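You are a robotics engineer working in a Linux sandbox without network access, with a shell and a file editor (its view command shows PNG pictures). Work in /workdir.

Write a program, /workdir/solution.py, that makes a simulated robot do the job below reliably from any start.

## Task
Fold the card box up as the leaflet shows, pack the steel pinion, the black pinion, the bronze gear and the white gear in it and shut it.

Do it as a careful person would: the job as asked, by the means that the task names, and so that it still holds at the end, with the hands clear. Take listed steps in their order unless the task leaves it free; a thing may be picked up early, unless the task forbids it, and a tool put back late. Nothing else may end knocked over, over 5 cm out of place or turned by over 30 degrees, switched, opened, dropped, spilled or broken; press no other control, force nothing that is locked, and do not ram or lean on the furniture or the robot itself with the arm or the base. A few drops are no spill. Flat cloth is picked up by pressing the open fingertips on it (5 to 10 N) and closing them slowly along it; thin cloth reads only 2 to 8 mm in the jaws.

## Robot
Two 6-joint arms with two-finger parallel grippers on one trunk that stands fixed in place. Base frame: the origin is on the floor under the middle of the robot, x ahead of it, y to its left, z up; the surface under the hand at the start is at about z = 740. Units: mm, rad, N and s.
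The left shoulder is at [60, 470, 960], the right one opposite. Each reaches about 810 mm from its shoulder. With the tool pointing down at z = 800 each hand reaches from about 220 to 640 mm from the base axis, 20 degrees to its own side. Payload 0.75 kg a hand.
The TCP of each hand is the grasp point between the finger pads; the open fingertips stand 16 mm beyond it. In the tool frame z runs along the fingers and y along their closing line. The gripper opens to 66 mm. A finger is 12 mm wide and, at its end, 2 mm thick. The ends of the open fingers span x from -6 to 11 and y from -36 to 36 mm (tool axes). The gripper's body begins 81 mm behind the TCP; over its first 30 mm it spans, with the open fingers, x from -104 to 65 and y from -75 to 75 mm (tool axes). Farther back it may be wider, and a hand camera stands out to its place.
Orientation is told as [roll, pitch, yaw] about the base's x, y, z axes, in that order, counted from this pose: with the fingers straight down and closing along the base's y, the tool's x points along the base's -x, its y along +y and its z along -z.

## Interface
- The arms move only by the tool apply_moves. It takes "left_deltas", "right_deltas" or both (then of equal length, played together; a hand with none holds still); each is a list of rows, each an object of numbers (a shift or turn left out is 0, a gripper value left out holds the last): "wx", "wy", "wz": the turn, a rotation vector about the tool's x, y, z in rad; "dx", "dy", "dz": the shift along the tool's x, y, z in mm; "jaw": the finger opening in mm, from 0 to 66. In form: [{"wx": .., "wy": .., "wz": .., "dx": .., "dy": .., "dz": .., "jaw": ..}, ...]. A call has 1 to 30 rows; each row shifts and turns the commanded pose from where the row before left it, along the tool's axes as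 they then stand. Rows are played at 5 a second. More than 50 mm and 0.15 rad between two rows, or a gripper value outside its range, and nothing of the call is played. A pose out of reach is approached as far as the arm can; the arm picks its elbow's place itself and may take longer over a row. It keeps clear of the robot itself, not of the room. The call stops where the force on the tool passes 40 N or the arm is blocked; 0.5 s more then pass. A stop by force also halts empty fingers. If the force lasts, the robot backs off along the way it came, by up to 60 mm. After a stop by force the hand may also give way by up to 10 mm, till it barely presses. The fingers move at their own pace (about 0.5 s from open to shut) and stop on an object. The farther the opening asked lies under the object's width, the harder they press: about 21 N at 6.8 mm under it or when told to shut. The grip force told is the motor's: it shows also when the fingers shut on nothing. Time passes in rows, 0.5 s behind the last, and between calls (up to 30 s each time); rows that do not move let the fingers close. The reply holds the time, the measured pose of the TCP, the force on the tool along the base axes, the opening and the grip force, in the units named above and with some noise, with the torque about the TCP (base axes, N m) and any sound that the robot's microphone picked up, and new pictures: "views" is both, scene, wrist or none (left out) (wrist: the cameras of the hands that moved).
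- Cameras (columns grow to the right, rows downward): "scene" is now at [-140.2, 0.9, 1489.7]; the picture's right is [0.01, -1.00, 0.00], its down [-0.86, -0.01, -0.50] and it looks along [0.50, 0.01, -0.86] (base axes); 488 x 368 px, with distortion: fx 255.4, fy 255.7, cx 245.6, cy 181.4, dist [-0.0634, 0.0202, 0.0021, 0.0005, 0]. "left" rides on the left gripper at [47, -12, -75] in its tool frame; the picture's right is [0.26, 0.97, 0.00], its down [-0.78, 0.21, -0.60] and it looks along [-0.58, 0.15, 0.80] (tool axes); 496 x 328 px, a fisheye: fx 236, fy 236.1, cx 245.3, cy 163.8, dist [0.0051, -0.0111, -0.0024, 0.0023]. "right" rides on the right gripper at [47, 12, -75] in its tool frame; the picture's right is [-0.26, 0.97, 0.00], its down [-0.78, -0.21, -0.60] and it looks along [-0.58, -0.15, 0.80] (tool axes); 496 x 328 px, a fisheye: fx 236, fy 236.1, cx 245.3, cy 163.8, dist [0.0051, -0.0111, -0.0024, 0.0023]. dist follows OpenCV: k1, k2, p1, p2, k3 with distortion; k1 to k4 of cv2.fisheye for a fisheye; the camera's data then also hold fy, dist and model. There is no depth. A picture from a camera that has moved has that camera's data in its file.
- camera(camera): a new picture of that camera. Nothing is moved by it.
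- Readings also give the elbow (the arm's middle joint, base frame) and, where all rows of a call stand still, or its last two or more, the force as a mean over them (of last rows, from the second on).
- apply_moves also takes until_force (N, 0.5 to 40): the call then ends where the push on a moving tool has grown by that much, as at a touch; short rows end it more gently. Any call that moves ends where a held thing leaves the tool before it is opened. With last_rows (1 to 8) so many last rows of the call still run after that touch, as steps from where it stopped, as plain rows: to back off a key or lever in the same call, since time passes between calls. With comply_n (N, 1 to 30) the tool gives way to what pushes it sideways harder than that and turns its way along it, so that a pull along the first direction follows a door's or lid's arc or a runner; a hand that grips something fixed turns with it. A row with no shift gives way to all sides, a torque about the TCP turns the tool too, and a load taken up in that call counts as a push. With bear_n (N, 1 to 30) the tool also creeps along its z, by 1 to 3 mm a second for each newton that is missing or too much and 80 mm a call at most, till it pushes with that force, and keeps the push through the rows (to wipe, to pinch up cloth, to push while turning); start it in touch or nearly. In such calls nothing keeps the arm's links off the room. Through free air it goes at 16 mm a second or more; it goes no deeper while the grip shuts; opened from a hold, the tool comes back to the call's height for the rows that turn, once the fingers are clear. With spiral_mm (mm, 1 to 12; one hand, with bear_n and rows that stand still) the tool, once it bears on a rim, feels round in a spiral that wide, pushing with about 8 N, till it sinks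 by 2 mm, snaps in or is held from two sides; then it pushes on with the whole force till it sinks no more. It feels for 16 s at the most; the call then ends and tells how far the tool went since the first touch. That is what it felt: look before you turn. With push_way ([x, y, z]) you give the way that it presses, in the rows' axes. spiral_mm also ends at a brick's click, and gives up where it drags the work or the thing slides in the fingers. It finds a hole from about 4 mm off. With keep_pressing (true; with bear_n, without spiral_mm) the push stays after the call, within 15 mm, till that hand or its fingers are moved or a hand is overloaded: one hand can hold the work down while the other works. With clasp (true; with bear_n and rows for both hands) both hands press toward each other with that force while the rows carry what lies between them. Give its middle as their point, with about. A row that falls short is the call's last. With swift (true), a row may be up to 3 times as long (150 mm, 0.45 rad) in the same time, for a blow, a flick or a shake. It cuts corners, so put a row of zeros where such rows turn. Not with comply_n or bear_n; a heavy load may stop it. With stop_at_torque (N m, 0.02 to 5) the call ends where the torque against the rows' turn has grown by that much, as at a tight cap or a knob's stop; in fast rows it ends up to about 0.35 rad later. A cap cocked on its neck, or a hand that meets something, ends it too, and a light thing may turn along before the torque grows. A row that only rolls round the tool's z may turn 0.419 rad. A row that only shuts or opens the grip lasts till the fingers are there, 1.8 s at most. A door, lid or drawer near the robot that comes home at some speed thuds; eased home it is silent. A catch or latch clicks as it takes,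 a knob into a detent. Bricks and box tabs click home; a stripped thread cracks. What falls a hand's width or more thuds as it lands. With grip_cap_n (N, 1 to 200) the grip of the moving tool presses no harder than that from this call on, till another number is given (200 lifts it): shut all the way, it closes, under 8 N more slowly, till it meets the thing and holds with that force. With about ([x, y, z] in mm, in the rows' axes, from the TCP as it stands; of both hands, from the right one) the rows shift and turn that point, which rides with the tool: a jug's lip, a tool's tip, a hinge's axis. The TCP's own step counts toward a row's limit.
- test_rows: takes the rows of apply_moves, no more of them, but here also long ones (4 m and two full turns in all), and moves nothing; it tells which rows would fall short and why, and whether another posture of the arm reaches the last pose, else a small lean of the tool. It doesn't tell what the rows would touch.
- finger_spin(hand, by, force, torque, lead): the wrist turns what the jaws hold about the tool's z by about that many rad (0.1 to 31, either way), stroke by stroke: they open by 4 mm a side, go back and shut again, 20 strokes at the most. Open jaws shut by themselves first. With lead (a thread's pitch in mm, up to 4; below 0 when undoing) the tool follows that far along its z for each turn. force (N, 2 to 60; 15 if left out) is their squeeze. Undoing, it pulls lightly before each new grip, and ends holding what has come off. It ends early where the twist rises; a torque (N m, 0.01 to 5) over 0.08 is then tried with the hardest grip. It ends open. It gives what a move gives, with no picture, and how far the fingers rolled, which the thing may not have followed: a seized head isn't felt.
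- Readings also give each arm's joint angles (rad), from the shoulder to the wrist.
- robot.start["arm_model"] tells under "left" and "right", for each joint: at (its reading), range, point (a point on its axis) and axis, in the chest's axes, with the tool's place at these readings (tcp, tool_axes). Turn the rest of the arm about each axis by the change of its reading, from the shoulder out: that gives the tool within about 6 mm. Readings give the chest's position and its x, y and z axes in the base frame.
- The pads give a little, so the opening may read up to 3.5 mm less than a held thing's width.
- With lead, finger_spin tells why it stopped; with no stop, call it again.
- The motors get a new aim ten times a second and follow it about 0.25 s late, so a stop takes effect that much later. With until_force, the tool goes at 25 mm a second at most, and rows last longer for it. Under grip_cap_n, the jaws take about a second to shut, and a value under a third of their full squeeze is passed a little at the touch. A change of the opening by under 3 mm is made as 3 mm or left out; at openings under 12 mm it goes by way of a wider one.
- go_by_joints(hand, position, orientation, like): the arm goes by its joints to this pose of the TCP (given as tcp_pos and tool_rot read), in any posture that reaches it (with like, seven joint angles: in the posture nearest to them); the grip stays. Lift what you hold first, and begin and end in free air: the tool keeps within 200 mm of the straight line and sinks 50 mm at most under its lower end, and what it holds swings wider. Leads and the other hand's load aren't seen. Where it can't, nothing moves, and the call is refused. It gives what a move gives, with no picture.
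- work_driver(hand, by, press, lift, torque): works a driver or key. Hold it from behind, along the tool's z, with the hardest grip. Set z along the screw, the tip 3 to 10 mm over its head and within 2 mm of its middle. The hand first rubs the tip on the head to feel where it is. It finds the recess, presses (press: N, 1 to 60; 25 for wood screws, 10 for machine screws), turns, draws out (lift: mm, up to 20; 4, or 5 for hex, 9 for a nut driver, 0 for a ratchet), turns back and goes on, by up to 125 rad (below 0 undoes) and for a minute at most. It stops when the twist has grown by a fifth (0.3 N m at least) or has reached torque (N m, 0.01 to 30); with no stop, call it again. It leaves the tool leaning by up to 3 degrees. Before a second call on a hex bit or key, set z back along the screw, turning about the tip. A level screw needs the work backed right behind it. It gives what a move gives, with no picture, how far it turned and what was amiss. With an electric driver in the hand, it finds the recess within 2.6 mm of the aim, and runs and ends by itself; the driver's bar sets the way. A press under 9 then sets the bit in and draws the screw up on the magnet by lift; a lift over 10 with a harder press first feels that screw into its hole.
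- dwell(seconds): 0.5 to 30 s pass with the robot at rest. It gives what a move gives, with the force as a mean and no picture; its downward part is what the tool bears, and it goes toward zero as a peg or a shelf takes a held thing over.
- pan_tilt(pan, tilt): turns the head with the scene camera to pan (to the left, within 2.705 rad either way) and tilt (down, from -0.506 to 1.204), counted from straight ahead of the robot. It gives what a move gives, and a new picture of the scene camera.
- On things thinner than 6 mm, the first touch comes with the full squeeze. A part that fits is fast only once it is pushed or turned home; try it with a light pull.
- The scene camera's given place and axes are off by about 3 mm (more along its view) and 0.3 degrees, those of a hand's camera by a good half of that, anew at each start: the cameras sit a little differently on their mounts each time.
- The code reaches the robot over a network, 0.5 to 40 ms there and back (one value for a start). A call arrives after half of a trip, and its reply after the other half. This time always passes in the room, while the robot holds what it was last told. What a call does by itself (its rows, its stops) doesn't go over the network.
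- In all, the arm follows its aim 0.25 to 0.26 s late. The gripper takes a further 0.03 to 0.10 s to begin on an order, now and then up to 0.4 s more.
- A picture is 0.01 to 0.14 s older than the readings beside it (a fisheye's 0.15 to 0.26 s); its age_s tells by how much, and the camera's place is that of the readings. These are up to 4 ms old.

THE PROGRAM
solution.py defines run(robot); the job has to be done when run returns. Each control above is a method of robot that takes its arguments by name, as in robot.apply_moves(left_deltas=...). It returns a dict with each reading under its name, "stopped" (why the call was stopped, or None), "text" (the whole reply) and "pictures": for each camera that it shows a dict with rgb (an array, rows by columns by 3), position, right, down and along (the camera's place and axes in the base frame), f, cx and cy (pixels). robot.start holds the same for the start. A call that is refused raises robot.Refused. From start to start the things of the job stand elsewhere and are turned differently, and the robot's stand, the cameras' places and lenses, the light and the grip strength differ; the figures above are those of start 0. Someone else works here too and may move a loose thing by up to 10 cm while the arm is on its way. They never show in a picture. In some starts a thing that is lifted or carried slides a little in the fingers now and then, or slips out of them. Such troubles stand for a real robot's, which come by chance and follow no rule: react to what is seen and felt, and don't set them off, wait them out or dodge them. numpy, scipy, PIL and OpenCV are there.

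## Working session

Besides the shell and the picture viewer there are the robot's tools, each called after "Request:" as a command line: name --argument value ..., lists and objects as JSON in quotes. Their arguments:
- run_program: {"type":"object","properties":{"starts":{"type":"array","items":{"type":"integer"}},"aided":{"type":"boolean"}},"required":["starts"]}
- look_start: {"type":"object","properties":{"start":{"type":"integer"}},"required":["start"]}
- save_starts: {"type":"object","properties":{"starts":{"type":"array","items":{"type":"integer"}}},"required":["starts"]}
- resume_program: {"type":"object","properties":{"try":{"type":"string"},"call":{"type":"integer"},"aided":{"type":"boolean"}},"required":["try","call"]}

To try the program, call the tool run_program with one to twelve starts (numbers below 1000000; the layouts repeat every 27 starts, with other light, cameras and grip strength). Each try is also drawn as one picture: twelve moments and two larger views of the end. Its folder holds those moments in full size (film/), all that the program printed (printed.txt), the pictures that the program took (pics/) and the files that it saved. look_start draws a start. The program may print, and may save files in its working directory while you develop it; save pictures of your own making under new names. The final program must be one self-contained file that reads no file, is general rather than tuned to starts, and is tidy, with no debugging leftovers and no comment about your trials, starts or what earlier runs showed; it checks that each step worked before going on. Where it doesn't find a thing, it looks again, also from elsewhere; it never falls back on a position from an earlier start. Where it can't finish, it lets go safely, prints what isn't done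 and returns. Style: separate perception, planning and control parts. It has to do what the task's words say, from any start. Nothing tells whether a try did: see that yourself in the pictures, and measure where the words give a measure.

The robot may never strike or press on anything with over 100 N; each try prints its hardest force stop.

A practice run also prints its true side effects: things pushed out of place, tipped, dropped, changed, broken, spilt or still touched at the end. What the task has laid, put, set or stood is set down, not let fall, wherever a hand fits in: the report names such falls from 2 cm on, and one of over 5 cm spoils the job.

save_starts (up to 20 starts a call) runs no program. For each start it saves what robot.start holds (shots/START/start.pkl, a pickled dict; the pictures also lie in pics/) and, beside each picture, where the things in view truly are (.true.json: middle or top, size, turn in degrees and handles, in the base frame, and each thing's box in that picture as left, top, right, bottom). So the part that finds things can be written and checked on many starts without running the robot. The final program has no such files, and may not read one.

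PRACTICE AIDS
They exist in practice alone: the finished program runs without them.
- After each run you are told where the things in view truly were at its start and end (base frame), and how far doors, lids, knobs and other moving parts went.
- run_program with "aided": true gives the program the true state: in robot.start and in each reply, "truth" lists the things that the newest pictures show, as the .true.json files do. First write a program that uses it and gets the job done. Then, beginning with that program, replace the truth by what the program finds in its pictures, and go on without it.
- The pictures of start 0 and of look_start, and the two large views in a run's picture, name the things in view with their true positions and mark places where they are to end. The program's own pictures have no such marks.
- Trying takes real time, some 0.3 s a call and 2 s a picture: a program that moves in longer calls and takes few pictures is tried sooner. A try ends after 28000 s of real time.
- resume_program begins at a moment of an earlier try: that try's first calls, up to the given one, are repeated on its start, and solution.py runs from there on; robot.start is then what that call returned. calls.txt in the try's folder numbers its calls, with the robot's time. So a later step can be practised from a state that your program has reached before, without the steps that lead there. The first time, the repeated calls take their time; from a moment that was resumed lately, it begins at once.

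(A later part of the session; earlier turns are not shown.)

```bash
cd /workdir && cat src/c_control.py
```

```text
# ----------------------------------------------------------------------------
# Control
# ----------------------------------------------------------------------------
# How far a joint's aim must lead it: against friction (rad), and against the arm's weight
# (rad for each m of the hand's lever).
FRICTION = vec(2.6, 19.0, 7.6, 2.0, 3.3, 2.8) / 1000
SAG = vec(0, 45, 14, 75, 25, 0) / 1000
STIFFNESS = vec(160, 300, 400, 85, 100, 80)  # N m per rad
OPEN = 66.0


class Failure(Exception):
    """A step could not be done."""


class Step:
    """A point of a path: true tool pose, finger opening and the force to press with."""

    def __init__(self, pose=None, jaw=None, push=None):
        self.pose, self.jaw, self.push = pose, jaw, push


class Arm:
    """One arm: its readings, its calibration and the pose that it is commanded to."""

    def __init__(self, hand, reply):
        self.hand = hand
        self.flaws = np.zeros(len(FLAWS))
        self.read(reply)
        self.goal = self.q.copy()
        self.lead = np.zeros(6)
        self.bias = np.zeros(6)
        self.jaw = OPEN
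        self.push = np.zeros(3)
        self.aim = forward(hand, self.q + 0.8 * self.strain())

    def read(self, reply):
        self.q = inverse(self.hand, read_pose(reply, self.hand))
        self.opening = reply[self.hand + "_opening"]
        self.force = np.array(reply[self.hand + "_ft_force"])

    @property
    def pose(self):
        return forward(self.hand, self.q, self.flaws)

    @property
    def target(self):
        return forward(self.hand, self.goal, self.flaws)

    def joints_for(self, pose):
        ideal = pose
        for _ in range(3):
            q = inverse(self.hand, ideal) - self.flaws[:6]
            ideal = pose @ np.linalg.inv(forward(self.hand, q, self.flaws)) @ forward(self.hand, q + self.flaws[:6])
        if q[2] < 0.27 or q[1] > 1.2 or not 0.1 < q[4] < 2.17 or max(abs(q[3]), abs(q[5])) > 3.02:
            raise Failure(f"the {self.hand} arm cannot reach {np.round(pose[:3, 3])}")
        return q

    def aim_for(self, q, push):
        """The command that brings the joints to q against their friction and presses there."""
        step = q - self.goal
        self.lead += (np.sign(step) * FRICTION - self.lead) * np.minimum(1, np.abs(step) / 0.003)
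        self.bias *= np.exp(-np.linalg.norm(step) / 0.7)
        self.goal, self.push = q, push
        return forward(self.hand, q + self.lead + self.bias + self.strain())

    def strain(self):
        """How far the joints give under the arm's weight and the push."""
        tip, hand = jacobian(self.hand, self.goal, (TIP * EZ, -110 * EZ)).transpose(1, 0, 2) / 1000
        return tip @ self.push / STIFFNESS + SAG * hand[:, 2]

    def row_to(self, aim, jaw):
        step = np.linalg.inv(self.aim) @ aim
        self.aim, self.jaw = aim, jaw
        values = [*step[:3, 3], *rotvec_of(step[:3, :3]), jaw]
        return dict(zip(("dx", "dy", "dz", "wx", "wy", "wz", "jaw"), map(float, values)))

    def settle(self):
        """Go on from where the tool has come to rest."""
        self.goal = self.q.copy()

    def resync(self):
        """Go on from where the tool is, with the command as it stands."""
        self.settle()
        self.bias = inverse(self.hand, self.aim) - self.q - self.lead - self.strain()

    def halt(self):
        """After a stop the robot commands the pose that it reads."""
        self.settle()
        self.aim, self.push, self.bias = forward(self.hand, self.q), np.zeros(3), np.zeros(6)
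        self.lead = -self.strain()


class Rig:
    """Moves both arms along paths of true tool poses and takes pictures."""

    def __init__(self, robot):
        self.robot = robot
        self.reply = robot.start
        self.arms = {hand: Arm(hand, robot.start) for hand in HANDS}
        self.mounts = {name: np.eye(4) for name in CAMERAS}
        self.gains = {}
        self.clicks = 0

    def take(self, reply):
        self.reply = reply
        self.clicks += reply["text"].partition("heard:")[2].partition("\n")[0].count("click")
        for arm in self.arms.values():
            arm.read(reply)

    def play(self, paths, speed=150.0, rest=0, together=False):
        """Run {hand: [pose or Step, ...]} and so many rows at rest; fails if the arms are stopped.

        With `together` the hands reach each of their steps at the same time.
        """
        legs = {hand: self._legs(hand, path, speed) for hand, path in paths.items()}
        if together:
            counts = np.max([[leg[2] for leg in way] for way in legs.values()], 0)
            legs = {hand: [(a, b, n) for (a, b, _), n in zip(way, counts)] for hand, way in legs.items()}
        tracks = {hand: self._track(hand, way) for hand, way in legs.items()}
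        count = max(map(len, tracks.values())) + rest
        for track in tracks.values():
            track += track[-1:] * (count - len(track))
        rows = {hand: [] for hand in paths}
        for k in range(count):
            moves = {}
            for hand, track in tracks.items():
                arm, (q, jaw, push) = self.arms[hand], track[k]
                moves[hand] = (arm.aim, arm.aim_for(q, push), jaw)
            parts = int(np.max([np.divide(distance(a, b), (48, 0.145))
                                for a, b, _ in moves.values()])) + 1
            for hand, (a, b, jaw) in moves.items():
                rows[hand] += [self.arms[hand].row_to(blend(a, b, (i + 1) / parts), jaw)
                               for i in range(parts)]
            if max(map(len, rows.values())) > 26 or k == count - 1:
                self._send(rows)
                rows = {hand: [] for hand in paths}

    def _legs(self, hand, path, speed):
        """A path as (from, to, number of rows), with what its steps leave out filled in."""
        arm = self.arms[hand]
        legs, last = [], Step(arm.target, arm.jaw, arm.push)
        for step in path:
            step = step if isinstance(step, Step) else Step(step)
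            step = Step(last.pose if step.pose is None else step.pose,
                        last.jaw if step.jaw is None else step.jaw,
                        last.push if step.push is None else np.asarray(step.push, float))
            shift, swing = distance(last.pose, step.pose)
            size = max(shift, swing * 280, 2 * np.linalg.norm(step.push - last.push))
            legs.append((last, step, max(1, int(np.ceil(size * 5 / speed - 0.01)))))
            last = step
        return legs

    def _track(self, hand, legs):
        """Rows of (joints, jaw, push) along straight lines."""
        return [(self.arms[hand].joints_for(blend(a.pose, b.pose, share)),
                 a.jaw + share * (b.jaw - a.jaw), a.push + share * (b.push - a.push))
                for a, b, count in legs for share in np.arange(1, count + 1) / count]

    def _send(self, rows):
        self.take(self.robot.apply_moves(**{hand + "_deltas": r for hand, r in rows.items()}))
        if self.reply["stopped"]:
            for hand in rows:
                self.arms[hand].halt()
            raise Failure(f"the move was stopped: {self.reply['stopped']}")
        if "out of reach" in self.reply["text"]:
            for hand in rows:
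                arm = self.arms[hand]
                arm.settle()
                arm.aim = forward(hand, arm.q + arm.lead + arm.strain())
            raise Failure("a pose was out of reach")

    def go(self, paths, speed=250.0, within=None):
        """Move through free air, then correct until the fingertips are within so many mm."""
        self.play(paths, speed, rest=1 if within else 0)
        goals = {hand: self.arms[hand].target for hand in paths}
        for _ in range(4 if within else 0):
            off = {}
            for hand, goal in goals.items():
                arm = self.arms[hand]
                if np.linalg.norm(apply(arm.pose, EZ * TIP) - apply(goal, EZ * TIP)) > within:
                    arm.resync()
                    off[hand] = [goal]
            if not off:
                break
            self.play(off, speed, rest=1)

    def touch(self, paths, force=6.0):
        """End the paths just over a surface and settle the fingertips on it."""
        self.play({hand: path + [Step(push=-force * EZ)] for hand, path in paths.items()}, 60, rest=1)
        for hand in paths:
            self.arms[hand].settle()

    def wait(self, seconds):
        self.take(self.robot.dwell(seconds=seconds))

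    def turn_head(self, pan, tilt):
        self.take(self.robot.pan_tilt(pan=pan, tilt=tilt))

    def calibrate(self, mounts, flaws):
        self.mounts = mounts
        for hand, arm in self.arms.items():
            arm.flaws = flaws[hand]

    def picture(self, name, path=None):
        """A view; a hand first goes along a path and comes to rest, as its pictures lag."""
        if path:
            self.play({name: path}, 300, rest=3)
        data = self.robot.camera(camera=name)["pictures"][name]
        if name not in self.gains:
            self.gains[name] = red_gain(data["rgb"])
        view = View(data, self.gains[name], name, self.arms[name].q if name in HANDS else None)
        view.pose = view.pose_for(self.mounts, {hand: arm.flaws for hand, arm in self.arms.items()})
        return view
```

```bash
cd /workdir && cat src/d_plan.py
```

```text
# ----------------------------------------------------------------------------
# Planning: where the hands, the box and the gears go
# ----------------------------------------------------------------------------
SIDES = {"near": -1, "far": 1}
ENDS = {"front": -1, "back": 1}
FREE = np.zeros(3)
# Places of the box at which both arms can work on a panel, clear of the robot's base plate.
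WORK = {"near": (408, 45, 0), "far": (354, -80, 0), "front": (375, -45, 0), "back": (375, 45, 0),
        "lid": (360, 14, 0)}
# Per side wall: attitude of the prying hand (a low corner of its fingertip leads), holder's lean.
PRYING = {"near": (attitude(105, 8, 15), 33), "far": (attitude(78, -12, 21), 28)}
SLOTS = {"left": ((32, 33), (-32, 33), (-32, -24), (32, -24)),
         "right": ((32, -24), (-32, -24), (-32, 33), (32, 33))}
DISC, HUB_TOP = 11.0, 19.0  # heights of a gear
REACH = 580.0  # from the shoulder to the wrist
PACK_LEAN = 12
LOW = 26.0  # gears are carried this high, just clear of the others


def at(box, point, rotation, finger=None, jaw=None, push=None):
    """A step with the fingertips' middle, or the tip on the side `finger`, at a point of the
    box frame."""
    across = 0.0 if finger is None else np.sign(rotation[:, 1] @ finger) * jaw / 2
    force = None if push is None else box.pose[:3, :3] @ np.asarray(push, float)
    return Step(box.pose @ tip_pose(point, rotation, across), jaw, force)


def on(box, angles, panel, point):
    """Where a point of the flat blank is in the box frame with the creases at these angles."""
    return apply(box.folded(angles).panel_frames()[panel], point)


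def axes(closing, fingers):
    return np.array([np.cross(closing, fingers), closing, fingers]).T


def between(a, b, degrees):
    return a * np.cos(np.radians(degrees)) + b * np.sin(np.radians(degrees))


def swung(out, degrees):
    """Direction of a panel that lay along `out` and is raised, and the way that it moves."""
    return between(out, EZ, degrees), between(EZ, -out, degrees)


def leaning(hand, lean, lean_x=0.0):
    """Fingers closing along x and pointing away from the hand's own side, its bulk outward."""
    s = side_of(hand)
    return attitude(90 * s, lean_x, -lean * s)


def stretch(hand, pose):
    return np.linalg.norm(apply(pose, -200 * EZ) - shoulder(hand))


def home(hand):
    """Out of the head camera's sight of the work."""
    return tip_pose((300, 520 * side_of(hand), TABLE + 170), attitude(0))


def way_home(hand, pose, box):
    """Up and out along the fingers, then over all the card that stands on the hand's side."""
    card = placed(box, BORDER, OWNER)[0]
    tip = apply(pose, TIP * EZ)
    top = max([TABLE + 75, *card[(card[:, 1] - tip[1]) * side_of(hand) > -30, 2]])
    out = frame(position=np.clip(top + 30 - tip[2], 0, 90) * unit(EZ - pose[:3, 2])) @ pose
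    over, end = out.copy(), home(hand)
    over[2, 3] = max(out[2, 3], top + 45)
    end[2, 3] = max(end[2, 3], over[2, 3])
    return [out, over, Step(end, OPEN), home(hand)]


def viewpoint(hand, target, rotation, far):
    """A pose within reach from which the hand's camera looks at a target from so far away."""
    s = side_of(hand)
    camera, sight = vec(47, -12 * s, -75), unit((-0.58, 0.15 * s, 0.8))
    pose = frame(rotation, target - rotation @ (camera + far * sight))
    while stretch(hand, pose) > REACH - 20:
        pose[:2, 3] += 5 * unit((shoulder(hand) - pose[:3, 3])[:2] * (0.3, 1))
    return pose


def survey_poses(hand, box):
    """Views of the blank with the wrist turned every way, which show up the arm's flaws."""
    s = side_of(hand)
    middle = np.maximum(apply(box.pose, (0, 60, 0)), (340, -np.inf, 0))
    views = ((0, -20, 0, 280, 20), (0, -20, 30, 240, 80), (90, 5, -15, 260, 20), (130, 10, -5, 260, -20),
             (90, -15, 15, 300, 80), (0, 10, 10, 290, 20), (-45, -10, 15, 240, 20), (-90, 0, 26, 230, 20),
             (-70, -15, 5, 270, -10), (0, -10, 40, 250, 20))
    return [viewpoint(hand, middle + s * aside * EY, attitude(-s * heading, lean_x, -s * lean_y), far)
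            for heading, lean_x, lean_y, far, aside in views]


def drag_pose(box, hand, spot, height):
    return tip_pose(apply(box.pose, (*spot, height)), leaning(hand, 15, -10))


def drag_spots(start, end):
    """A spot on the flat card for each hand that it can reach all the way."""
    def merit(hand, spot):
        poses = [drag_pose(box, hand, spot, 0) for box in (start, end)]
        room = min(min(pose[0, 3] - 245, REACH - stretch(hand, pose)) for pose in poses)
        return min(room, 15) - 0.05 * abs(spot[0]) + 0.02 * abs(spot[1])

    walled = max(start.angles["near side"], start.angles["far side"]) > 20
    rows = {"left": (150, 175, 200), "right": (-135,) if walled else (-30, -60, -110)}
    return {hand: max(((x, y) for x in range(-60, 61, 15) for y in rows[hand]),
                      key=lambda spot: merit(hand, spot)) for hand in HANDS}


def swept_area(box):
    """All that the card covers on its way to and between the work places."""
    places = [box.place + share * (WORK["near"] - box.place) for share in np.linspace(0, 1, 8)]
    for a, b in (("near", "far"), ("far", "front"), ("front", "back"), ("back", "lid")):
        places += list(np.linspace(WORK[a], WORK[b], 5))
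    return cKDTree(np.vstack([apply(Box(place).pose, BORDER)[:, :2] for place in places]))


def gear_pose(hand, point, height, lean):
    """Fingers leaning away from the shoulder, their lowest edge so high over a point."""
    way = unit(point - shoulder(hand)[:2])
    rotation = attitude(np.degrees(np.arctan2(way[1], way[0])), *(lean * way))
    lowest = min(1, lean / 20) * TIP_X * rotation[:, 0]
    return tip_pose(vec(*point, TABLE + height) - lowest, rotation)


def gear_lean(hand, point):
    """The least lean at which a hand reaches a gear."""
    for lean in range(PACK_LEAN, 47, 2):
        if stretch(hand, gear_pose(hand, point, DISC, lean)) < REACH - 10 + max(0, lean - 30):
            return lean
    raise Failure("a gear is out of reach")


def gear_hand(point):
    return "left" if point[1] > 0 else "right"


def parking_spot(hand, lean, spots, area):
    """Of the bare spots, one near the hand's far corner that the card never comes to."""
    s = side_of(hand)
    spots = spots[(spots[:, 0] < 565) & (spots[:, 1] * s > 300) & (spots[:, 1] * s < 500)]
    spots = spots[area.query(spots)[0] > 52]
    for spot in sorted(spots, key=lambda spot: np.linalg.norm(spot - (560, 490 * s))):
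        if inverse(hand, gear_pose(hand, spot, DISC, lean))[4] > 0.25:
            return spot
    raise Failure("no room to set a gear aside")


def packing_way(box, hand, gear, slot):
    """(point, height) from a gear to its slot: low over the table, round the lid, over a wall."""
    lane = [(185, 250), (178, 110), (135, 35)] if hand == "left" else [(slot[0], -128)]
    *lane, spot = (apply(box.pose, (*point, 0))[:2] for point in (*lane, slot))
    return [(point, LOW) for point in (gear, *lane)] + [(lane[-1], 68), (spot, 68)]


def ear_grip(box, side, end, angle, jaw, high=30, force=0.0):
    """The fingers across an ear from above, with the ear folded to this angle."""
    out, away = SIDES[side] * EX, ENDS[end] * EY
    up, inward = swung(out, np.interp(angle, (0, 45), (box.angles[f"{side} side"], 86)))
    fingers = between(-up, between(away, inward, max(angle, 10)), 8 if side == "near" else 5)
    closing = SIDES[side] * np.cross(between(away, inward, max(angle, 10)), up)
    point = 81.5 * out + 78.2 * away + 1.5 * EZ + high * up + 45 * between(away, inward, angle)
    return at(box, point, axes(closing, fingers), jaw=jaw, push=force * between(away, inward, angle + 90))


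def roll_finger(box, front, bend, radius, lean, force, drag=0.0, back=0.0):
    """The leading fingertip on the inner wall, which is bent by `bend` from the front wall."""
    rim = min(90, 0.58 * bend)
    wall = box.folded({"front": front, "rim": rim, "inner": bend - rim}).panel_frames()["inner"]
    return at(box, apply(wall, (0, -141.4 - radius, -back)), attitude(0, -5, lean), EY, OPEN,
              force * wall[:3, 2] - drag * wall[:3, 1])


def lid_carry(box, back, lid):
    """The lower finger under the flap, with the back wall and the lid at these angles."""
    rotation = attitude(0, -10, -np.interp(back + lid, (55, 110), (35, 25)))
    inward = rotation[:, 2] if back + lid < 60 else -swung(EY, back + lid)[0]
    edge = on(box, {"back": back, "lid": lid}, "flap", (0, 330, 0))
    return at(box, edge + 32 * inward, rotation, EY, np.interp(back, (40, 70), (OPEN, 28)))


def wing_grip(box, side, angle, jaw, along=115):
    """The fingers across a wing from the flap's end, with the wing folded to this angle."""
    lid = box.panel_frames()["lid"]
    wing, normal = (lid[:3, :3] @ way for way in swung(SIDES[side] * EX, angle))
    lean = np.interp(angle, (60, 135), (8, 33 if side == "near" else 22))
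    point = apply(lid, (77 * SIDES[side], 134.6 + along, CARD / 2)) + 33 * wing
    return at(box, point, axes(-normal, -between(lid[:3, 1], wing, lean)), jaw=jaw)


def flap_grip(box, angle, jaw, out=24):
    """The fingers across the flap, which they fold to this angle while they draw the lid back."""
    give = np.interp(angle, (40, 110), (0, 1))
    angles = {"flap": angle, "back": box.angles["back"] - 9 * give, "lid": box.angles["lid"] - 7 * give}
    flap = box.folded(angles).panel_frames()["flap"]
    fingers = -between(flap[:3, 1], -flap[:3, 0], np.interp(angle, (20, 110), (0, 25)))
    return at(box, apply(flap, (0, 287.4 + out, CARD / 2)), axes(-flap[:3, 2], fingers), jaw=jaw)


def behind_lid(box, back, lid, up, gap=0.0):
    """The upper finger on the lid's outer face, so far up from its hinge."""
    point = on(box, {"back": back, "lid": lid}, "lid", (0, 134.6 + up, -gap))
    return at(box, point, attitude(0, -5, -60), -EY, 56, FREE)


def astride(box, inner, outer, push=FREE):
    """One fingertip at each of two points in the box's middle plane, `inner` nearer its middle."""
    line = inner - outer
    lean = np.degrees(np.arctan(line[2] / line[1]))
    return at(box, inner, attitude(0, -5, lean), line, min(OPEN, np.linalg.norm(line)), push)


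def over_hinge(box, lid):
    """One finger keeps the back wall upright while the other bends the lid down."""
    angles = {"back": 90, "lid": lid}
    return astride(box, on(box, angles, "lid", (0, 179.6, 0)), on(box, angles, "back", (0, 121.5, 0)), -8 * EY)


def over_flap(box, lid, flap, gap=0.0, push=FREE):
    """One finger holds the lid down while the other bends the flap in."""
    angles = {"back": 90, "lid": lid, "flap": flap}
    return astride(box, on(box, angles, "lid", (0, 250.6, -gap)), on(box, angles, "flap", (0, 315.4, -gap)), push)


def on_lid(box, lid, lean, jaw):
    point = on(box, {"back": 90, "lid": lid}, "lid", (0, 250.6, 0))
    return at(box, point, attitude(0, -5, lean), EY, jaw, FREE)
```

```bash
cd /workdir && cat src/e_job.py
```

```text
# ----------------------------------------------------------------------------
# The job
# ----------------------------------------------------------------------------
class Job:
    """The leaflet's steps. Each begins and ends with the hands at home and is checked by a look."""

    def __init__(self, robot):
        self.rig = Rig(robot)
        self.box = None
        self.scene = None
        self.doing = "finding the box"
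        self.unsure = {}
        self.packed = []

    def do(self):
        self.survey()
        self.fold()
        self.pack()
        self.close()

    def close(self):
        self.attempt("shutting the lid", self.shut, self.is_shut)

    def give_up(self):
        try:
            self.let_go()
        except Failure as problem:
            print(f"The hands could not be drawn back ({problem}).")

    def fold(self):
        def over(name, least):
            return lambda: self.box.angles[name] > least

        for side in SIDES:
            self.attempt(f"folding the {side} side up", lambda: self.fold_side(side), over(f"{side} side", 76), 6)
        for end in ENDS:
            self.attempt(f"folding the {end} ears in", lambda: self.fold_ears(end), lambda: not self.open_ears(end))
        self.attempt("raising the front wall", self.raise_front, over("front", 28), 6)
        self.attempt("rolling the inner wall over", self.roll_front, over("inner", 70))
        self.attempt("pressing the tabs home", self.seat_tabs, lambda: self.rig.clicks >= 2)
        self.attempt("raising the back wall", self.raise_back, over("back", 25))
        for side in SIDES:
            self.attempt(f"folding the {side} wing", lambda: self.fold_wing(side), over(f"{side} wing", 76))
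        self.attempt("folding the flap", self.fold_flap, over("flap", 48))

    def attempt(self, name, action, done, tries=4):
        """Act and look until the step is done. An action marks the creases that it works on."""
        for _ in range(tries):
            self.doing = name
            if done():
                return
            self.unsure = {}
            try:
                action()
            except Failure as problem:
                print(f"{name}: {problem}")
            self.let_go()
            self.look(self.unsure)
        if not done():
            raise Failure("it did not work in several tries")

    # Looking

    def find_blank(self):
        """Look for the flat blank with the head, turning it if need be."""
        for pan, tilt in ((0, 0.95), (0.4, 0.95), (-0.4, 0.95)):
            self.rig.turn_head(pan, tilt)
            scene = self.rig.picture("scene")
            box, agree = fit_box([scene], search_box(scene, Box((350, 0, 0)), range(-72, 73, 4)), ())
            if agree > 60:
                return scene, box
        raise Failure("the blank is not in sight")

    def survey(self):
        """Find the blank and calibrate arms and cameras on it."""
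        rig = self.rig
        rig.go({hand: [home(hand)] for hand in HANDS})
        for _ in range(3):
            scene, box = self.find_blank()
            views = [scene]
            for hand in HANDS:
                views += [rig.picture(hand, [pose]) for pose in survey_poses(hand, box)]
                rig.go({hand: [home(hand)]}, 300)
            if distance(self.find_blank()[1].pose, box.pose)[0] > 3:
                continue
            self.box, mounts, flaws, agree = calibrate(views, box)
            if np.median(agree) > 60:
                rig.calibrate(mounts, flaws)
                return self.look()
        raise Failure("the pictures of the blank do not agree")

    def inspect(self, point):
        """A picture from straight over a point of the box, by the nearer hand."""
        target = apply(self.box.pose, point)
        hand = gear_hand(target)
        view = self.rig.picture(hand, [viewpoint(hand, target, attitude(0, -22), 300)])
        self.rig.go({hand: [home(hand)]}, 300)
        return view

    def look(self, unsure=None):
        """Update the box; `unsure` gives the angles hoped for at the creases just worked on."""
        unsure = unsure or {}
        self.scene = self.rig.picture("scene")
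        expected = search_box(self.scene, self.box.folded(unsure), range(-24, 25, 3))
        self.box, agree = fit_box([self.scene], expected, unsure)
        if any("side" in name or "ear" in name for name in unsure):
            end = 1 if self.box.place[1] > 0 else -1
            views = [self.scene, self.inspect((0, 70 * end, 0))]
            self.box, agree = fit_box(views, Box(self.box.place, expected.angles), unsure)
        if agree < 30:
            raise Failure("the box is not to be seen as expected")

    def tip(self, hand, finger=None):
        """Where the fingertips' middle, or the tip on the side `finger`, is in the box frame."""
        arm = self.rig.arms[hand]
        pose = np.linalg.inv(self.box.pose) @ arm.pose
        across = 0.0 if finger is None else np.sign(pose[:3, 1] @ finger) * arm.jaw / 2
        return apply(pose, (TIP_X, across, TIP))

    # Holding and moving the box

    def hold(self, hand, y, rotation, force):
        """Press the box's floor on the table with shut fingers."""
        rig, box = self.rig, self.box
        rig.go({hand: [at(box, (0, y - 40 * np.sign(rotation[1, 2]), 110), rotation, jaw=0),
                       at(box, (0, y, 60), rotation), at(box, (0, y, 16), rotation)]})
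        rig.touch({hand: [at(box, (0, y, 7), rotation)]})
        rig.play({hand: [Step(push=-force * EZ)]}, 100)

    def let_go(self):
        """Ease off, open the fingers, back out and go home."""
        rig = self.rig
        for hand in sorted(HANDS, key=lambda hand: -rig.arms[hand].push[2]):
            arm = rig.arms[hand]
            if distance(arm.target, home(hand))[0] < 10:
                continue
            rig.play({hand: [Step(push=FREE, jaw=min(OPEN, max(arm.jaw, arm.opening + 14)))]}, rest=2)
            arm.resync()
            rig.go({hand: way_home(hand, arm.target, self.box.folded(self.unsure))}, 300)

    def bring(self, name):
        """Slide the blank to a work place, with no gear in its way."""
        for _ in range(5):
            self.clear_gears()
            shift, swing = distance(self.box.pose, Box(WORK[name]).pose)
            if shift < 12 and swing < 0.05:
                return
            self.drag(Box(WORK[name], self.box.angles))
            self.let_go()
            self.look()
        raise Failure("the blank does not slide into place")

    def drag(self, end):
        rig, start = self.rig, self.box
        spots = drag_spots(start, end)

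        def over(box, hand, height):
            return drag_pose(box, hand, spots[hand], height)

        rig.go({hand: [Step(over(start, hand, 90), 0), over(start, hand, 16)] for hand in HANDS})
        rig.touch({hand: [over(start, hand, 6)] for hand in HANDS}, 7)
        paths = {hand: [] for hand in HANDS}
        for hand, path in paths.items():
            off = rig.arms[hand].target @ np.linalg.inv(over(start, hand, 0))
            for place in np.linspace(start.place, end.place, 7)[1:]:
                way = over(Box(place), hand, 0)[:3, 3] - over(start, hand, 0)[:3, 3]
                pull = 2.5 * way / max(np.linalg.norm(way), 5)
                path.append(Step(off @ over(Box(place), hand, 0), push=pull - 7 * EZ))
        rig.play(paths, 70, rest=1, together=True)
        rig.play({hand: [Step(push=FREE), frame(position=30 * EZ) @ rig.arms[hand].target] for hand in HANDS})
        self.box = end

    # Gears

    def pick(self, hand, gear, lean):
        """Take a gear by its hub; gives how high the fingertips are over its underside."""
        rig, arm = self.rig, self.rig.arms[hand]
        view = rig.picture(hand, [Step(gear_pose(hand, gear, 75, lean), OPEN)])
        seen = [other for other in find_gears(view, self.box) if np.linalg.norm(other - gear) < 14]
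        if not seen:
            raise Failure("the gear is no longer there")
        gear = gear + (seen[0] - gear) * np.interp(lean, (20, 34), (0.6, 0.1))
        rig.go({hand: [Step(gear_pose(hand, gear, 35, lean), 56), gear_pose(hand, gear, 17, lean)]}, 120, 2)
        rig.play({hand: [Step(jaw=31)]}, rest=1)
        rig.touch({hand: [gear_pose(hand, gear, DISC + 1, lean)]}, 4)
        rig.play({hand: [Step(jaw=0, push=-2 * EZ)]}, rest=3)
        self.check_grip(hand)
        arm.settle()
        return gear

    def check_grip(self, hand):
        if not 14 < self.rig.arms[hand].opening < 54:
            raise Failure("no gear is in the fingers")

    def carry(self, hand, lean, way, floor=0.0):
        """Carry the gear through (point, height of its underside) and set it down at the end."""
        rig, spot = self.rig, way[-1][0]
        path = [Step(gear_pose(hand, point, DISC + height, lean), push=FREE) for point, height in way]
        rig.go({hand: path + [gear_pose(hand, spot, DISC + floor + 7, lean)]}, 150, 2)
        self.check_grip(hand)
        rig.touch({hand: [gear_pose(hand, spot, DISC + floor + 1, lean)]}, 5)
        rig.play({hand: [Step(jaw=rig.arms[hand].opening + 12, push=FREE)]}, rest=3)
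        rig.go({hand: [gear_pose(hand, spot, 95, lean)]}, 150)

    def park(self, gear):
        hand = gear_hand(gear)
        lean = gear_lean(hand, gear)
        spot = parking_spot(hand, lean, bare_spots(self.scene, 44), swept_area(self.box))
        gear = self.pick(hand, gear, lean)
        self.carry(hand, lean, [(gear, LOW), (spot, LOW)])

    def clear_gears(self):
        """Set aside the gears that lie in the card's way."""
        def in_the_way():
            area = swept_area(self.box)
            gears = [gear for gear in find_gears(self.scene, self.box) if area.query(gear)[0] < 44
                     or abs(gear[1]) < 300]
            return sorted(gears, key=lambda gear: -abs(gear[1]))

        doing, unsure = self.doing, self.unsure
        self.attempt("setting the gears aside", lambda: self.park(in_the_way()[0]), lambda: not in_the_way(), 12)
        self.doing, self.unsure = doing, unsure

    def sort_gears(self, views):
        """The gears seen in the box, in its frame, and those outside, in the base frame."""
        inside, outside = [], []
        for view in views:
            for gear in find_gears(view, self.box):
                local = apply(np.linalg.inv(self.box.pose), (*gear, TABLE))[:2]
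                group, point = (inside, local) if np.abs(local).max() < 80 else (outside, gear)
                if all(np.linalg.norm(point - other) > 25 for other in group):
                    group.append(point)
        return inside, outside

    def pack(self):
        self.attempt("packing the gears", self.pack_one, lambda: len(self.packed) >= 4, 14)

    def pack_one(self):
        outside = self.sort_gears([self.scene])[1]
        if not outside:
            raise Failure("no gear is in sight")
        gear = min(outside, key=lambda gear: abs(gear[1]))
        hand = gear_hand(gear)
        if gear_lean(hand, gear) != PACK_LEAN:
            return self.park(gear)
        slot = next(slot for slot in SLOTS[hand] if slot not in self.packed)
        gear = self.pick(hand, gear, PACK_LEAN)
        self.carry(hand, PACK_LEAN, packing_way(self.box, hand, gear, slot), CARD)
        self.packed.append(slot)

    # Leaflet steps 2 and 3: side walls and ears

    def pry(self, hinge, out, width, rotation, upto, aside=FREE, room=3):
        """Raise a flat panel by friction on its edge until it keeps a gap, then set the right
        fingertip down before that gap. The left fingers rest on the floor and first slide the
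        card against the fingertip. Gives where the panel's hinge has been felt to be."""
        rig, box, holder = self.rig, self.box, self.rig.arms["left"]

        def finger(point, push=None):
            return at(box, point, rotation, out, OPEN, push)

        def on_edge(rise, down=0.0):
            angle = np.degrees(np.arcsin(rise / width))
            along, way = swung(out, angle)
            return finger(hinge + (width - 1.5) * along, min(angle / 5, 5) * way - 13 * along - down * EZ)

        foot = hinge + (width + 6) * out
        rig.go({"right": [finger(foot + 70 * EZ), finger(foot + 15 * EZ)]}, 200, 2)
        rig.touch({"right": [finger(foot + 6 * EZ)]}, 10)
        way = box.pose[:3, :3] @ out
        rig.play({"left": [Step(frame(position=11 * way) @ holder.target, push=4 * way - 7 * EZ)]}, 30, rest=1)
        holder.settle()
        hinge = self.tip("right", out) - width * out
        rig.play({"right": [on_edge(0, 10)], "left": [Step(push=9 * way - 25 * EZ)]}, 50, rest=1)
        for rise in (2, 5, 9, 13, *np.arange(15, width - 3, 2.0)):
            rig.play({"right": [on_edge(rise)]}, 20)
            reach = self.tip("right", out) - hinge
            if np.hypot(reach @ out, reach[2]) < width - 15:
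                raise Failure("the finger slipped off the edge")
            if reach[2] > width * np.sin(np.radians(upto)):
                break
        rig.wait(6)
        top = self.tip("right", out)
        hinge = top - np.sqrt(width ** 2 - reach[2] ** 2) * out - reach[2] * EZ
        foot = hinge + (width + room) * out
        rig.play({"right": [finger(top, FREE), finger(foot + reach[2] * EZ)], "left": [Step(push=-22 * EZ)]}, 60)
        holder.settle()
        rig.touch({"right": [finger(foot + aside + 9 * EZ), finger(foot + aside + 3 * EZ)]}, 5)
        return hinge + aside

    def fold_side(self, side):
        """Pry a side wall up and sweep it far past upright, as the crease springs back."""
        self.bring(side)
        rig, box, out = self.rig, self.box, SIDES[side] * EX
        rotation, lean = PRYING[side]
        self.unsure = {f"{side} side": 85, f"{side} front ear": -10, f"{side} back ear": -10}

        def finger(angle, radius, push=FREE, jaw=OPEN):
            return at(box, hinge + radius * swung(out, angle)[0], rotation, out, jaw, push)

        def pressing(angle, lift, thrust):
            along, way = swung(out, angle)
            return lift * way - thrust * along

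        rig.go({"right": [at(box, 60 * out + (0, -130, 100), rotation)]})
        self.hold("left", 16, leaning("left", lean), 7)
        hinge = self.pry(81.5 * out - 12 * EY, out, 53.5, rotation, 18, -18 * EY)
        scoop = [finger(a, 52, pressing(a, min(a / 4, 5), 12)) for a in (0, 1, 2, 3, 5, 8, 12, 16, 20, 25, 30)]
        rig.play({"right": scoop, "left": [Step(push=6 * box.pose[:3, :3] @ out - 25 * EZ)]}, 40, rest=1)
        sweep = [finger(a - 2, np.interp(a, (30, 80), (52, 42)),
                        pressing(a, np.interp(a, (130, 148), (5, 16)), np.interp(a, (30, 70), (12, 0))),
                        np.interp(a, (50, 90), (OPEN, 26))) for a in (*range(40, 141, 10), 148)]
        rig.play({"right": sweep, "left": [Step(push=-25 * EZ)]}, 70, rest=1)
        rig.wait(6)
        back = [finger(a, 44, FREE, np.interp(a, (80, 125), (50, 26))) for a in (135, 120, 105, 90, 78)]
        rig.play({"right": back + [finger(82, 87, jaw=50)]})

    def open_ears(self, end):
        return [side for side in SIDES if self.box.angles[f"{side} {end} ear"] < 72]

    def twist(self, hand, grip, start, most, rest):
        """With the open fingers astride a panel, grip it, bend it from `start` to `most`, let
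        the crease set, ease it back to where it will rest and open the fingers."""
        rig = self.rig
        rig.play({hand: [Step(jaw=0)]}, rest=3)
        rig.play({hand: [grip(a, 0, 4) for a in np.linspace(start, most, 15)[1:]]}, rest=1)
        rig.wait(6)
        rig.play({hand: [grip(a, 0, 0) for a in np.linspace(most, rest, 5)[1:]]}, 200)
        rig.play({hand: [grip(rest, 26, 0)]}, rest=1)

    def fold_ears(self, end):
        self.bring(end)
        rig, box, away = self.rig, self.box, ENDS[end]
        hand, holder = HANDS[::away]
        self.unsure = {f"{side} {end} ear": 87 for side in SIDES}
        self.hold(holder, -40 * away, leaning(holder, 26), 26)
        for side in self.open_ears(end):
            def grip(angle, jaw, force=0.0, high=30):
                return ear_grip(box, side, end, angle, jaw, high, force)

            start = box.angles[f"{side} {end} ear"]
            rig.go({hand: [at(box, (30 * SIDES[side], 140 * away, 100), attitude(0))]})
            rig.go({hand: [grip(start, 44, high=90), grip(start, 44)]}, 200, 2)
            self.twist(hand, grip, start, 146, 88)
            rig.play({hand: [grip(88, 26, high=90)]})

    # Leaflet steps 4 and 5: front wall and inner wall

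    def raise_front(self):
        self.bring("back")
        rig, box, out = self.rig, self.box, -EY
        self.unsure = {"front": 45, "rim": 8, "inner": 8}

        def finger(angle, radius, lean, jaw=40):
            return at(box, hinge + radius * swung(out, angle)[0], attitude(0, -10, lean), out, jaw, FREE)

        self.hold("left", 20, leaning("left", 26), 7)
        hinge = self.pry(138 * out, out, 55, attitude(15, -13, 10), 36, room=16) - 56.5 * out
        rig.play({"right": [finger(3, 128, 12, OPEN), finger(1.5, 126, 35)]}, 120)
        rig.play({"right": [finger(a, r, 35) for a, r in ((1, 106), (5, 98), (14, 92), (25, 88))]}, 40, rest=1)
        rig.play({"right": [finger(a, 86, np.interp(a, (40, 100), (35, 24))) for a in range(35, 106, 10)]}, 80, rest=1)
        rig.wait(5)
        rig.play({"right": [finger(a, 86, 24) for a in (90, 75, 60)] + [finger(68, 135, 20)]}, 120)

    def roll_front(self):
        """Roll the inner wall over the ears with one finger and draw it against them."""
        rig, box = self.rig, self.box
        self.unsure = {"front": 90, "rim": 72, "inner": 105}
        front, bend = box.angles["front"], box.angles["rim"] + box.angles["inner"]

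        def fingers(*poses):
            return [roll_finger(box, *pose) for pose in poses]

        self.hold("left", 20, leaning("left", 26), 27)
        rig.go({"right": fingers((front, bend, 90, 22, 0, 0, 15), (front, bend, 28, 22, 0, 0, 15))}, 200)
        rig.play({"right": fingers(
            (front + 7, bend + 8, 28, 22, 0), (70, bend + 13, 28, 22, 3), (88, bend + 17, 28, 24, 5),
            (92, max(48, bend + 20), 28, 26, 8), (92, max(62, bend + 22), 28, 26, 8), (88, 76, 28, 26, 8), (84, 90, 28, 24, 8),
            (83, 104, 28, 22, 8), (85, 118, 28, 20, 9, 2), (88, 132, 28, 16, 9, 4), (90, 142, 32, 16, 8, 5),
            (90, 144, 38, 16, 6, 5), (90, 144, 49, 10, 5, 5))}, 50, rest=1)
        rig.arms["right"].resync()
        _, y, z = self.tip("right", EY)
        for drawn, force, lift in ((4, 12, 2), (8, 20, 4), (12, 26, 4), (17, 28, 4), (22, 28, 4), (24, 28, 0)):
            finger = at(box, (0, y - drawn, z), attitude(0, -5, max(-3, 8 - drawn)), EY, OPEN, (0, -force, lift))
            brace = box.pose[:3, :3] @ (0, min(force - 8, 15), -27)
            rig.play({"right": [finger], "left": [Step(push=brace)]}, 50, rest=1)
        rig.play({"right": fingers((90, 180, 44, -3, 0), (90, 160, 44, 5, 0), (90, 140, 44, 16, 0)),
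                  "left": [Step(push=-20 * EZ)]}, 30, rest=1)
        rig.play({"right": [at(box, point, attitude(0, -5, 20), EY, OPEN) for point in ((0, -30, 70), (0, -50, 120))]})

    def seat_tabs(self):
        """Press on the wall top until the tabs click into their slots."""
        rig, box, rotation = self.rig, self.box, attitude(-90, -5, -8)
        rig.go({"right": [at(box, (0, -78, 100), rotation, jaw=20), at(box, (0, -78, 66), rotation)]}, within=2)
        rig.touch({"right": [at(box, (0, -78, 60), rotation)]})
        for force in (12, 18, 24, 30):
            rig.play({"right": [Step(push=-force * EZ)]}, 40, rest=2)
        self.box = box.folded({"rim": 84, "inner": 96})

    # Leaflet steps 6 and 7: back wall, wings and flap

    def raise_back(self):
        """Tip the tray by its front wall so that the lid leaves the table, and lift the lid."""
        rig, box, rotation = self.rig, self.box, attitude(0, -5)
        rig.go({"right": [at(box, (0, -78, 100), rotation, jaw=40), at(box, (0, -78, 30), rotation)]}, within=2)
        rig.play({"right": [Step(jaw=0)]}, rest=3)
        grip = np.linalg.inv(box.pose) @ rig.arms["right"].target
        self.box = box = Box(WORK["lid"], box.angles)
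        self.unsure = {"back": 40, "lid": 8, "flap": 0}

        def tipped(angle):
            edge, swing = vec(0, -83, 0), turn(EX * np.radians(angle))
            return box.pose @ frame(swing, edge - swing @ edge) @ grip

        def under(y, z):
            return at(box, (0, y, z), attitude(0, -10, -35), EY, OPEN)

        rig.play({"right": [tipped(0)]}, 60)
        rig.go({"left": [under(350, 90), under(350, 10)]}, within=2)
        rig.play({"right": [tipped(5), tipped(10)]}, 50, rest=2)
        rig.play({"left": [under(305, 10)]}, 80, rest=1)
        rig.play({"right": [tipped(5), Step(tipped(0), push=-15 * EZ)]}, 50, rest=1)
        way = [lid_carry(box, back, min(0.7 * back, 18)) for back in (6, 10, 15, 22, *range(30, 91, 10))]
        rig.play({"left": way + [lid_carry(box, 90, 22)]}, 120, rest=1)
        rig.wait(6)
        rig.play({"left": [lid_carry(box, *angles) for angles in ((80, 18), (65, 12), (52, 8))]}, 120, rest=1)
        rig.go({"left": [frame(position=70 * EZ) @ rig.arms["left"].target]})

    def fold_wing(self, side):
        rig, box = self.rig, self.box
        self.unsure = {f"{side} wing": 85, "flap": -10}
        start = box.angles[f"{side} wing"]
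        self.hold("right", 10, leaning("right", 26), 28)
        rig.go({"left": [wing_grip(box, side, start, 50, 215), wing_grip(box, side, start, 50)]}, 200, 3)
        self.twist("left", lambda angle, jaw, _: wing_grip(box, side, angle, jaw), start, 150, 86)
        rig.play({"left": [wing_grip(box, side, 86, 26, 215)]})

    def fold_flap(self):
        rig, box = self.rig, self.box
        self.unsure = {"flap": 61, "back": box.angles["back"], "lid": box.angles["lid"]}
        start = box.angles["flap"]
        self.hold("right", 10, leaning("right", 26), 28)
        rig.go({"left": [flap_grip(box, start + 15, 50, 85), flap_grip(box, start, 50)]}, 200, 3)
        self.twist("left", lambda angle, jaw, _: flap_grip(box, angle, jaw), start, 110, 64)
        rig.play({"left": [flap_grip(box, 64, 30, 85), at(box, (0, 300, 240), attitude(0, -5, -30))]})

    # Leaflet step 8: the lid

    def is_shut(self):
        angles = self.box.angles
        return angles["back"] > 82 and angles["back"] + angles["lid"] > 176 and angles["flap"] > 70

    def shut(self):
        rig, box = self.rig, self.box
        back, lid, flap = (box.angles[name] for name in ("back", "lid", "flap"))
        self.unsure = {"back": 89, "lid": 91, "flap": 87}

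        def stop(y, z):
            return at(box, (0, y, z), attitude(0, -5, 45), EY, 0, FREE)

        rig.go({"right": [stop(-115, 80), stop(-95, 42), stop(-83, 42)],
                "left": [behind_lid(box, back, lid, 70, 45), behind_lid(box, back, lid, 40, 12)]}, 200, 2)
        rig.play({"left": [behind_lid(box, *way) for way in np.linspace((back, lid, 40), (88, lid + 12, 44), 5)]},
                 70, rest=1)
        for angle in np.linspace(max(lid + 13, 40), 64, 4):
            rig.play({"left": [over_hinge(box, angle)], "right": [Step(push=7 * EY)]}, 40, rest=1)
        rig.play({"left": [Step(push=FREE)], "right": [Step(push=FREE), stop(-125, 70)]}, 100)
        rig.go({"right": [at(box, (0, -120, 170), attitude(0, -5, 10)), over_flap(box, 63, flap, 25),
                          over_flap(box, 63, flap, 6)]}, 200, 3)
        rig.play({"right": [over_flap(box, 64, 65)]}, 40, rest=1)
        rig.play({"right": [over_flap(box, 64, angle, push=6 * EY) for angle in (80, 95, 108, 118)]}, 40, rest=2)
        rig.play({"right": [over_flap(box, *angles, push=6 * EY) for angles in ((72, 118), (78, 114))]}, 40, rest=2)
        rig.play({"right": [on_lid(box, 78, 22, 56), on_lid(box, 78, 4, 56), on_lid(box, 79, 4, 10),
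                            on_lid(box, 91, 4, 10)]}, 40, rest=2)
        rig.wait(6)
        rig.go({"left": [frame(position=(0, 60, 50)) @ rig.arms["left"].target]})


def run(robot):
    job = Job(robot)
    try:
        job.do()
        print("The box is folded, packed and shut.")
    except (Failure, robot.Refused) as problem:
        print(f"Not done: {job.doing} and all that follows it ({problem}).")
        job.give_up()
```

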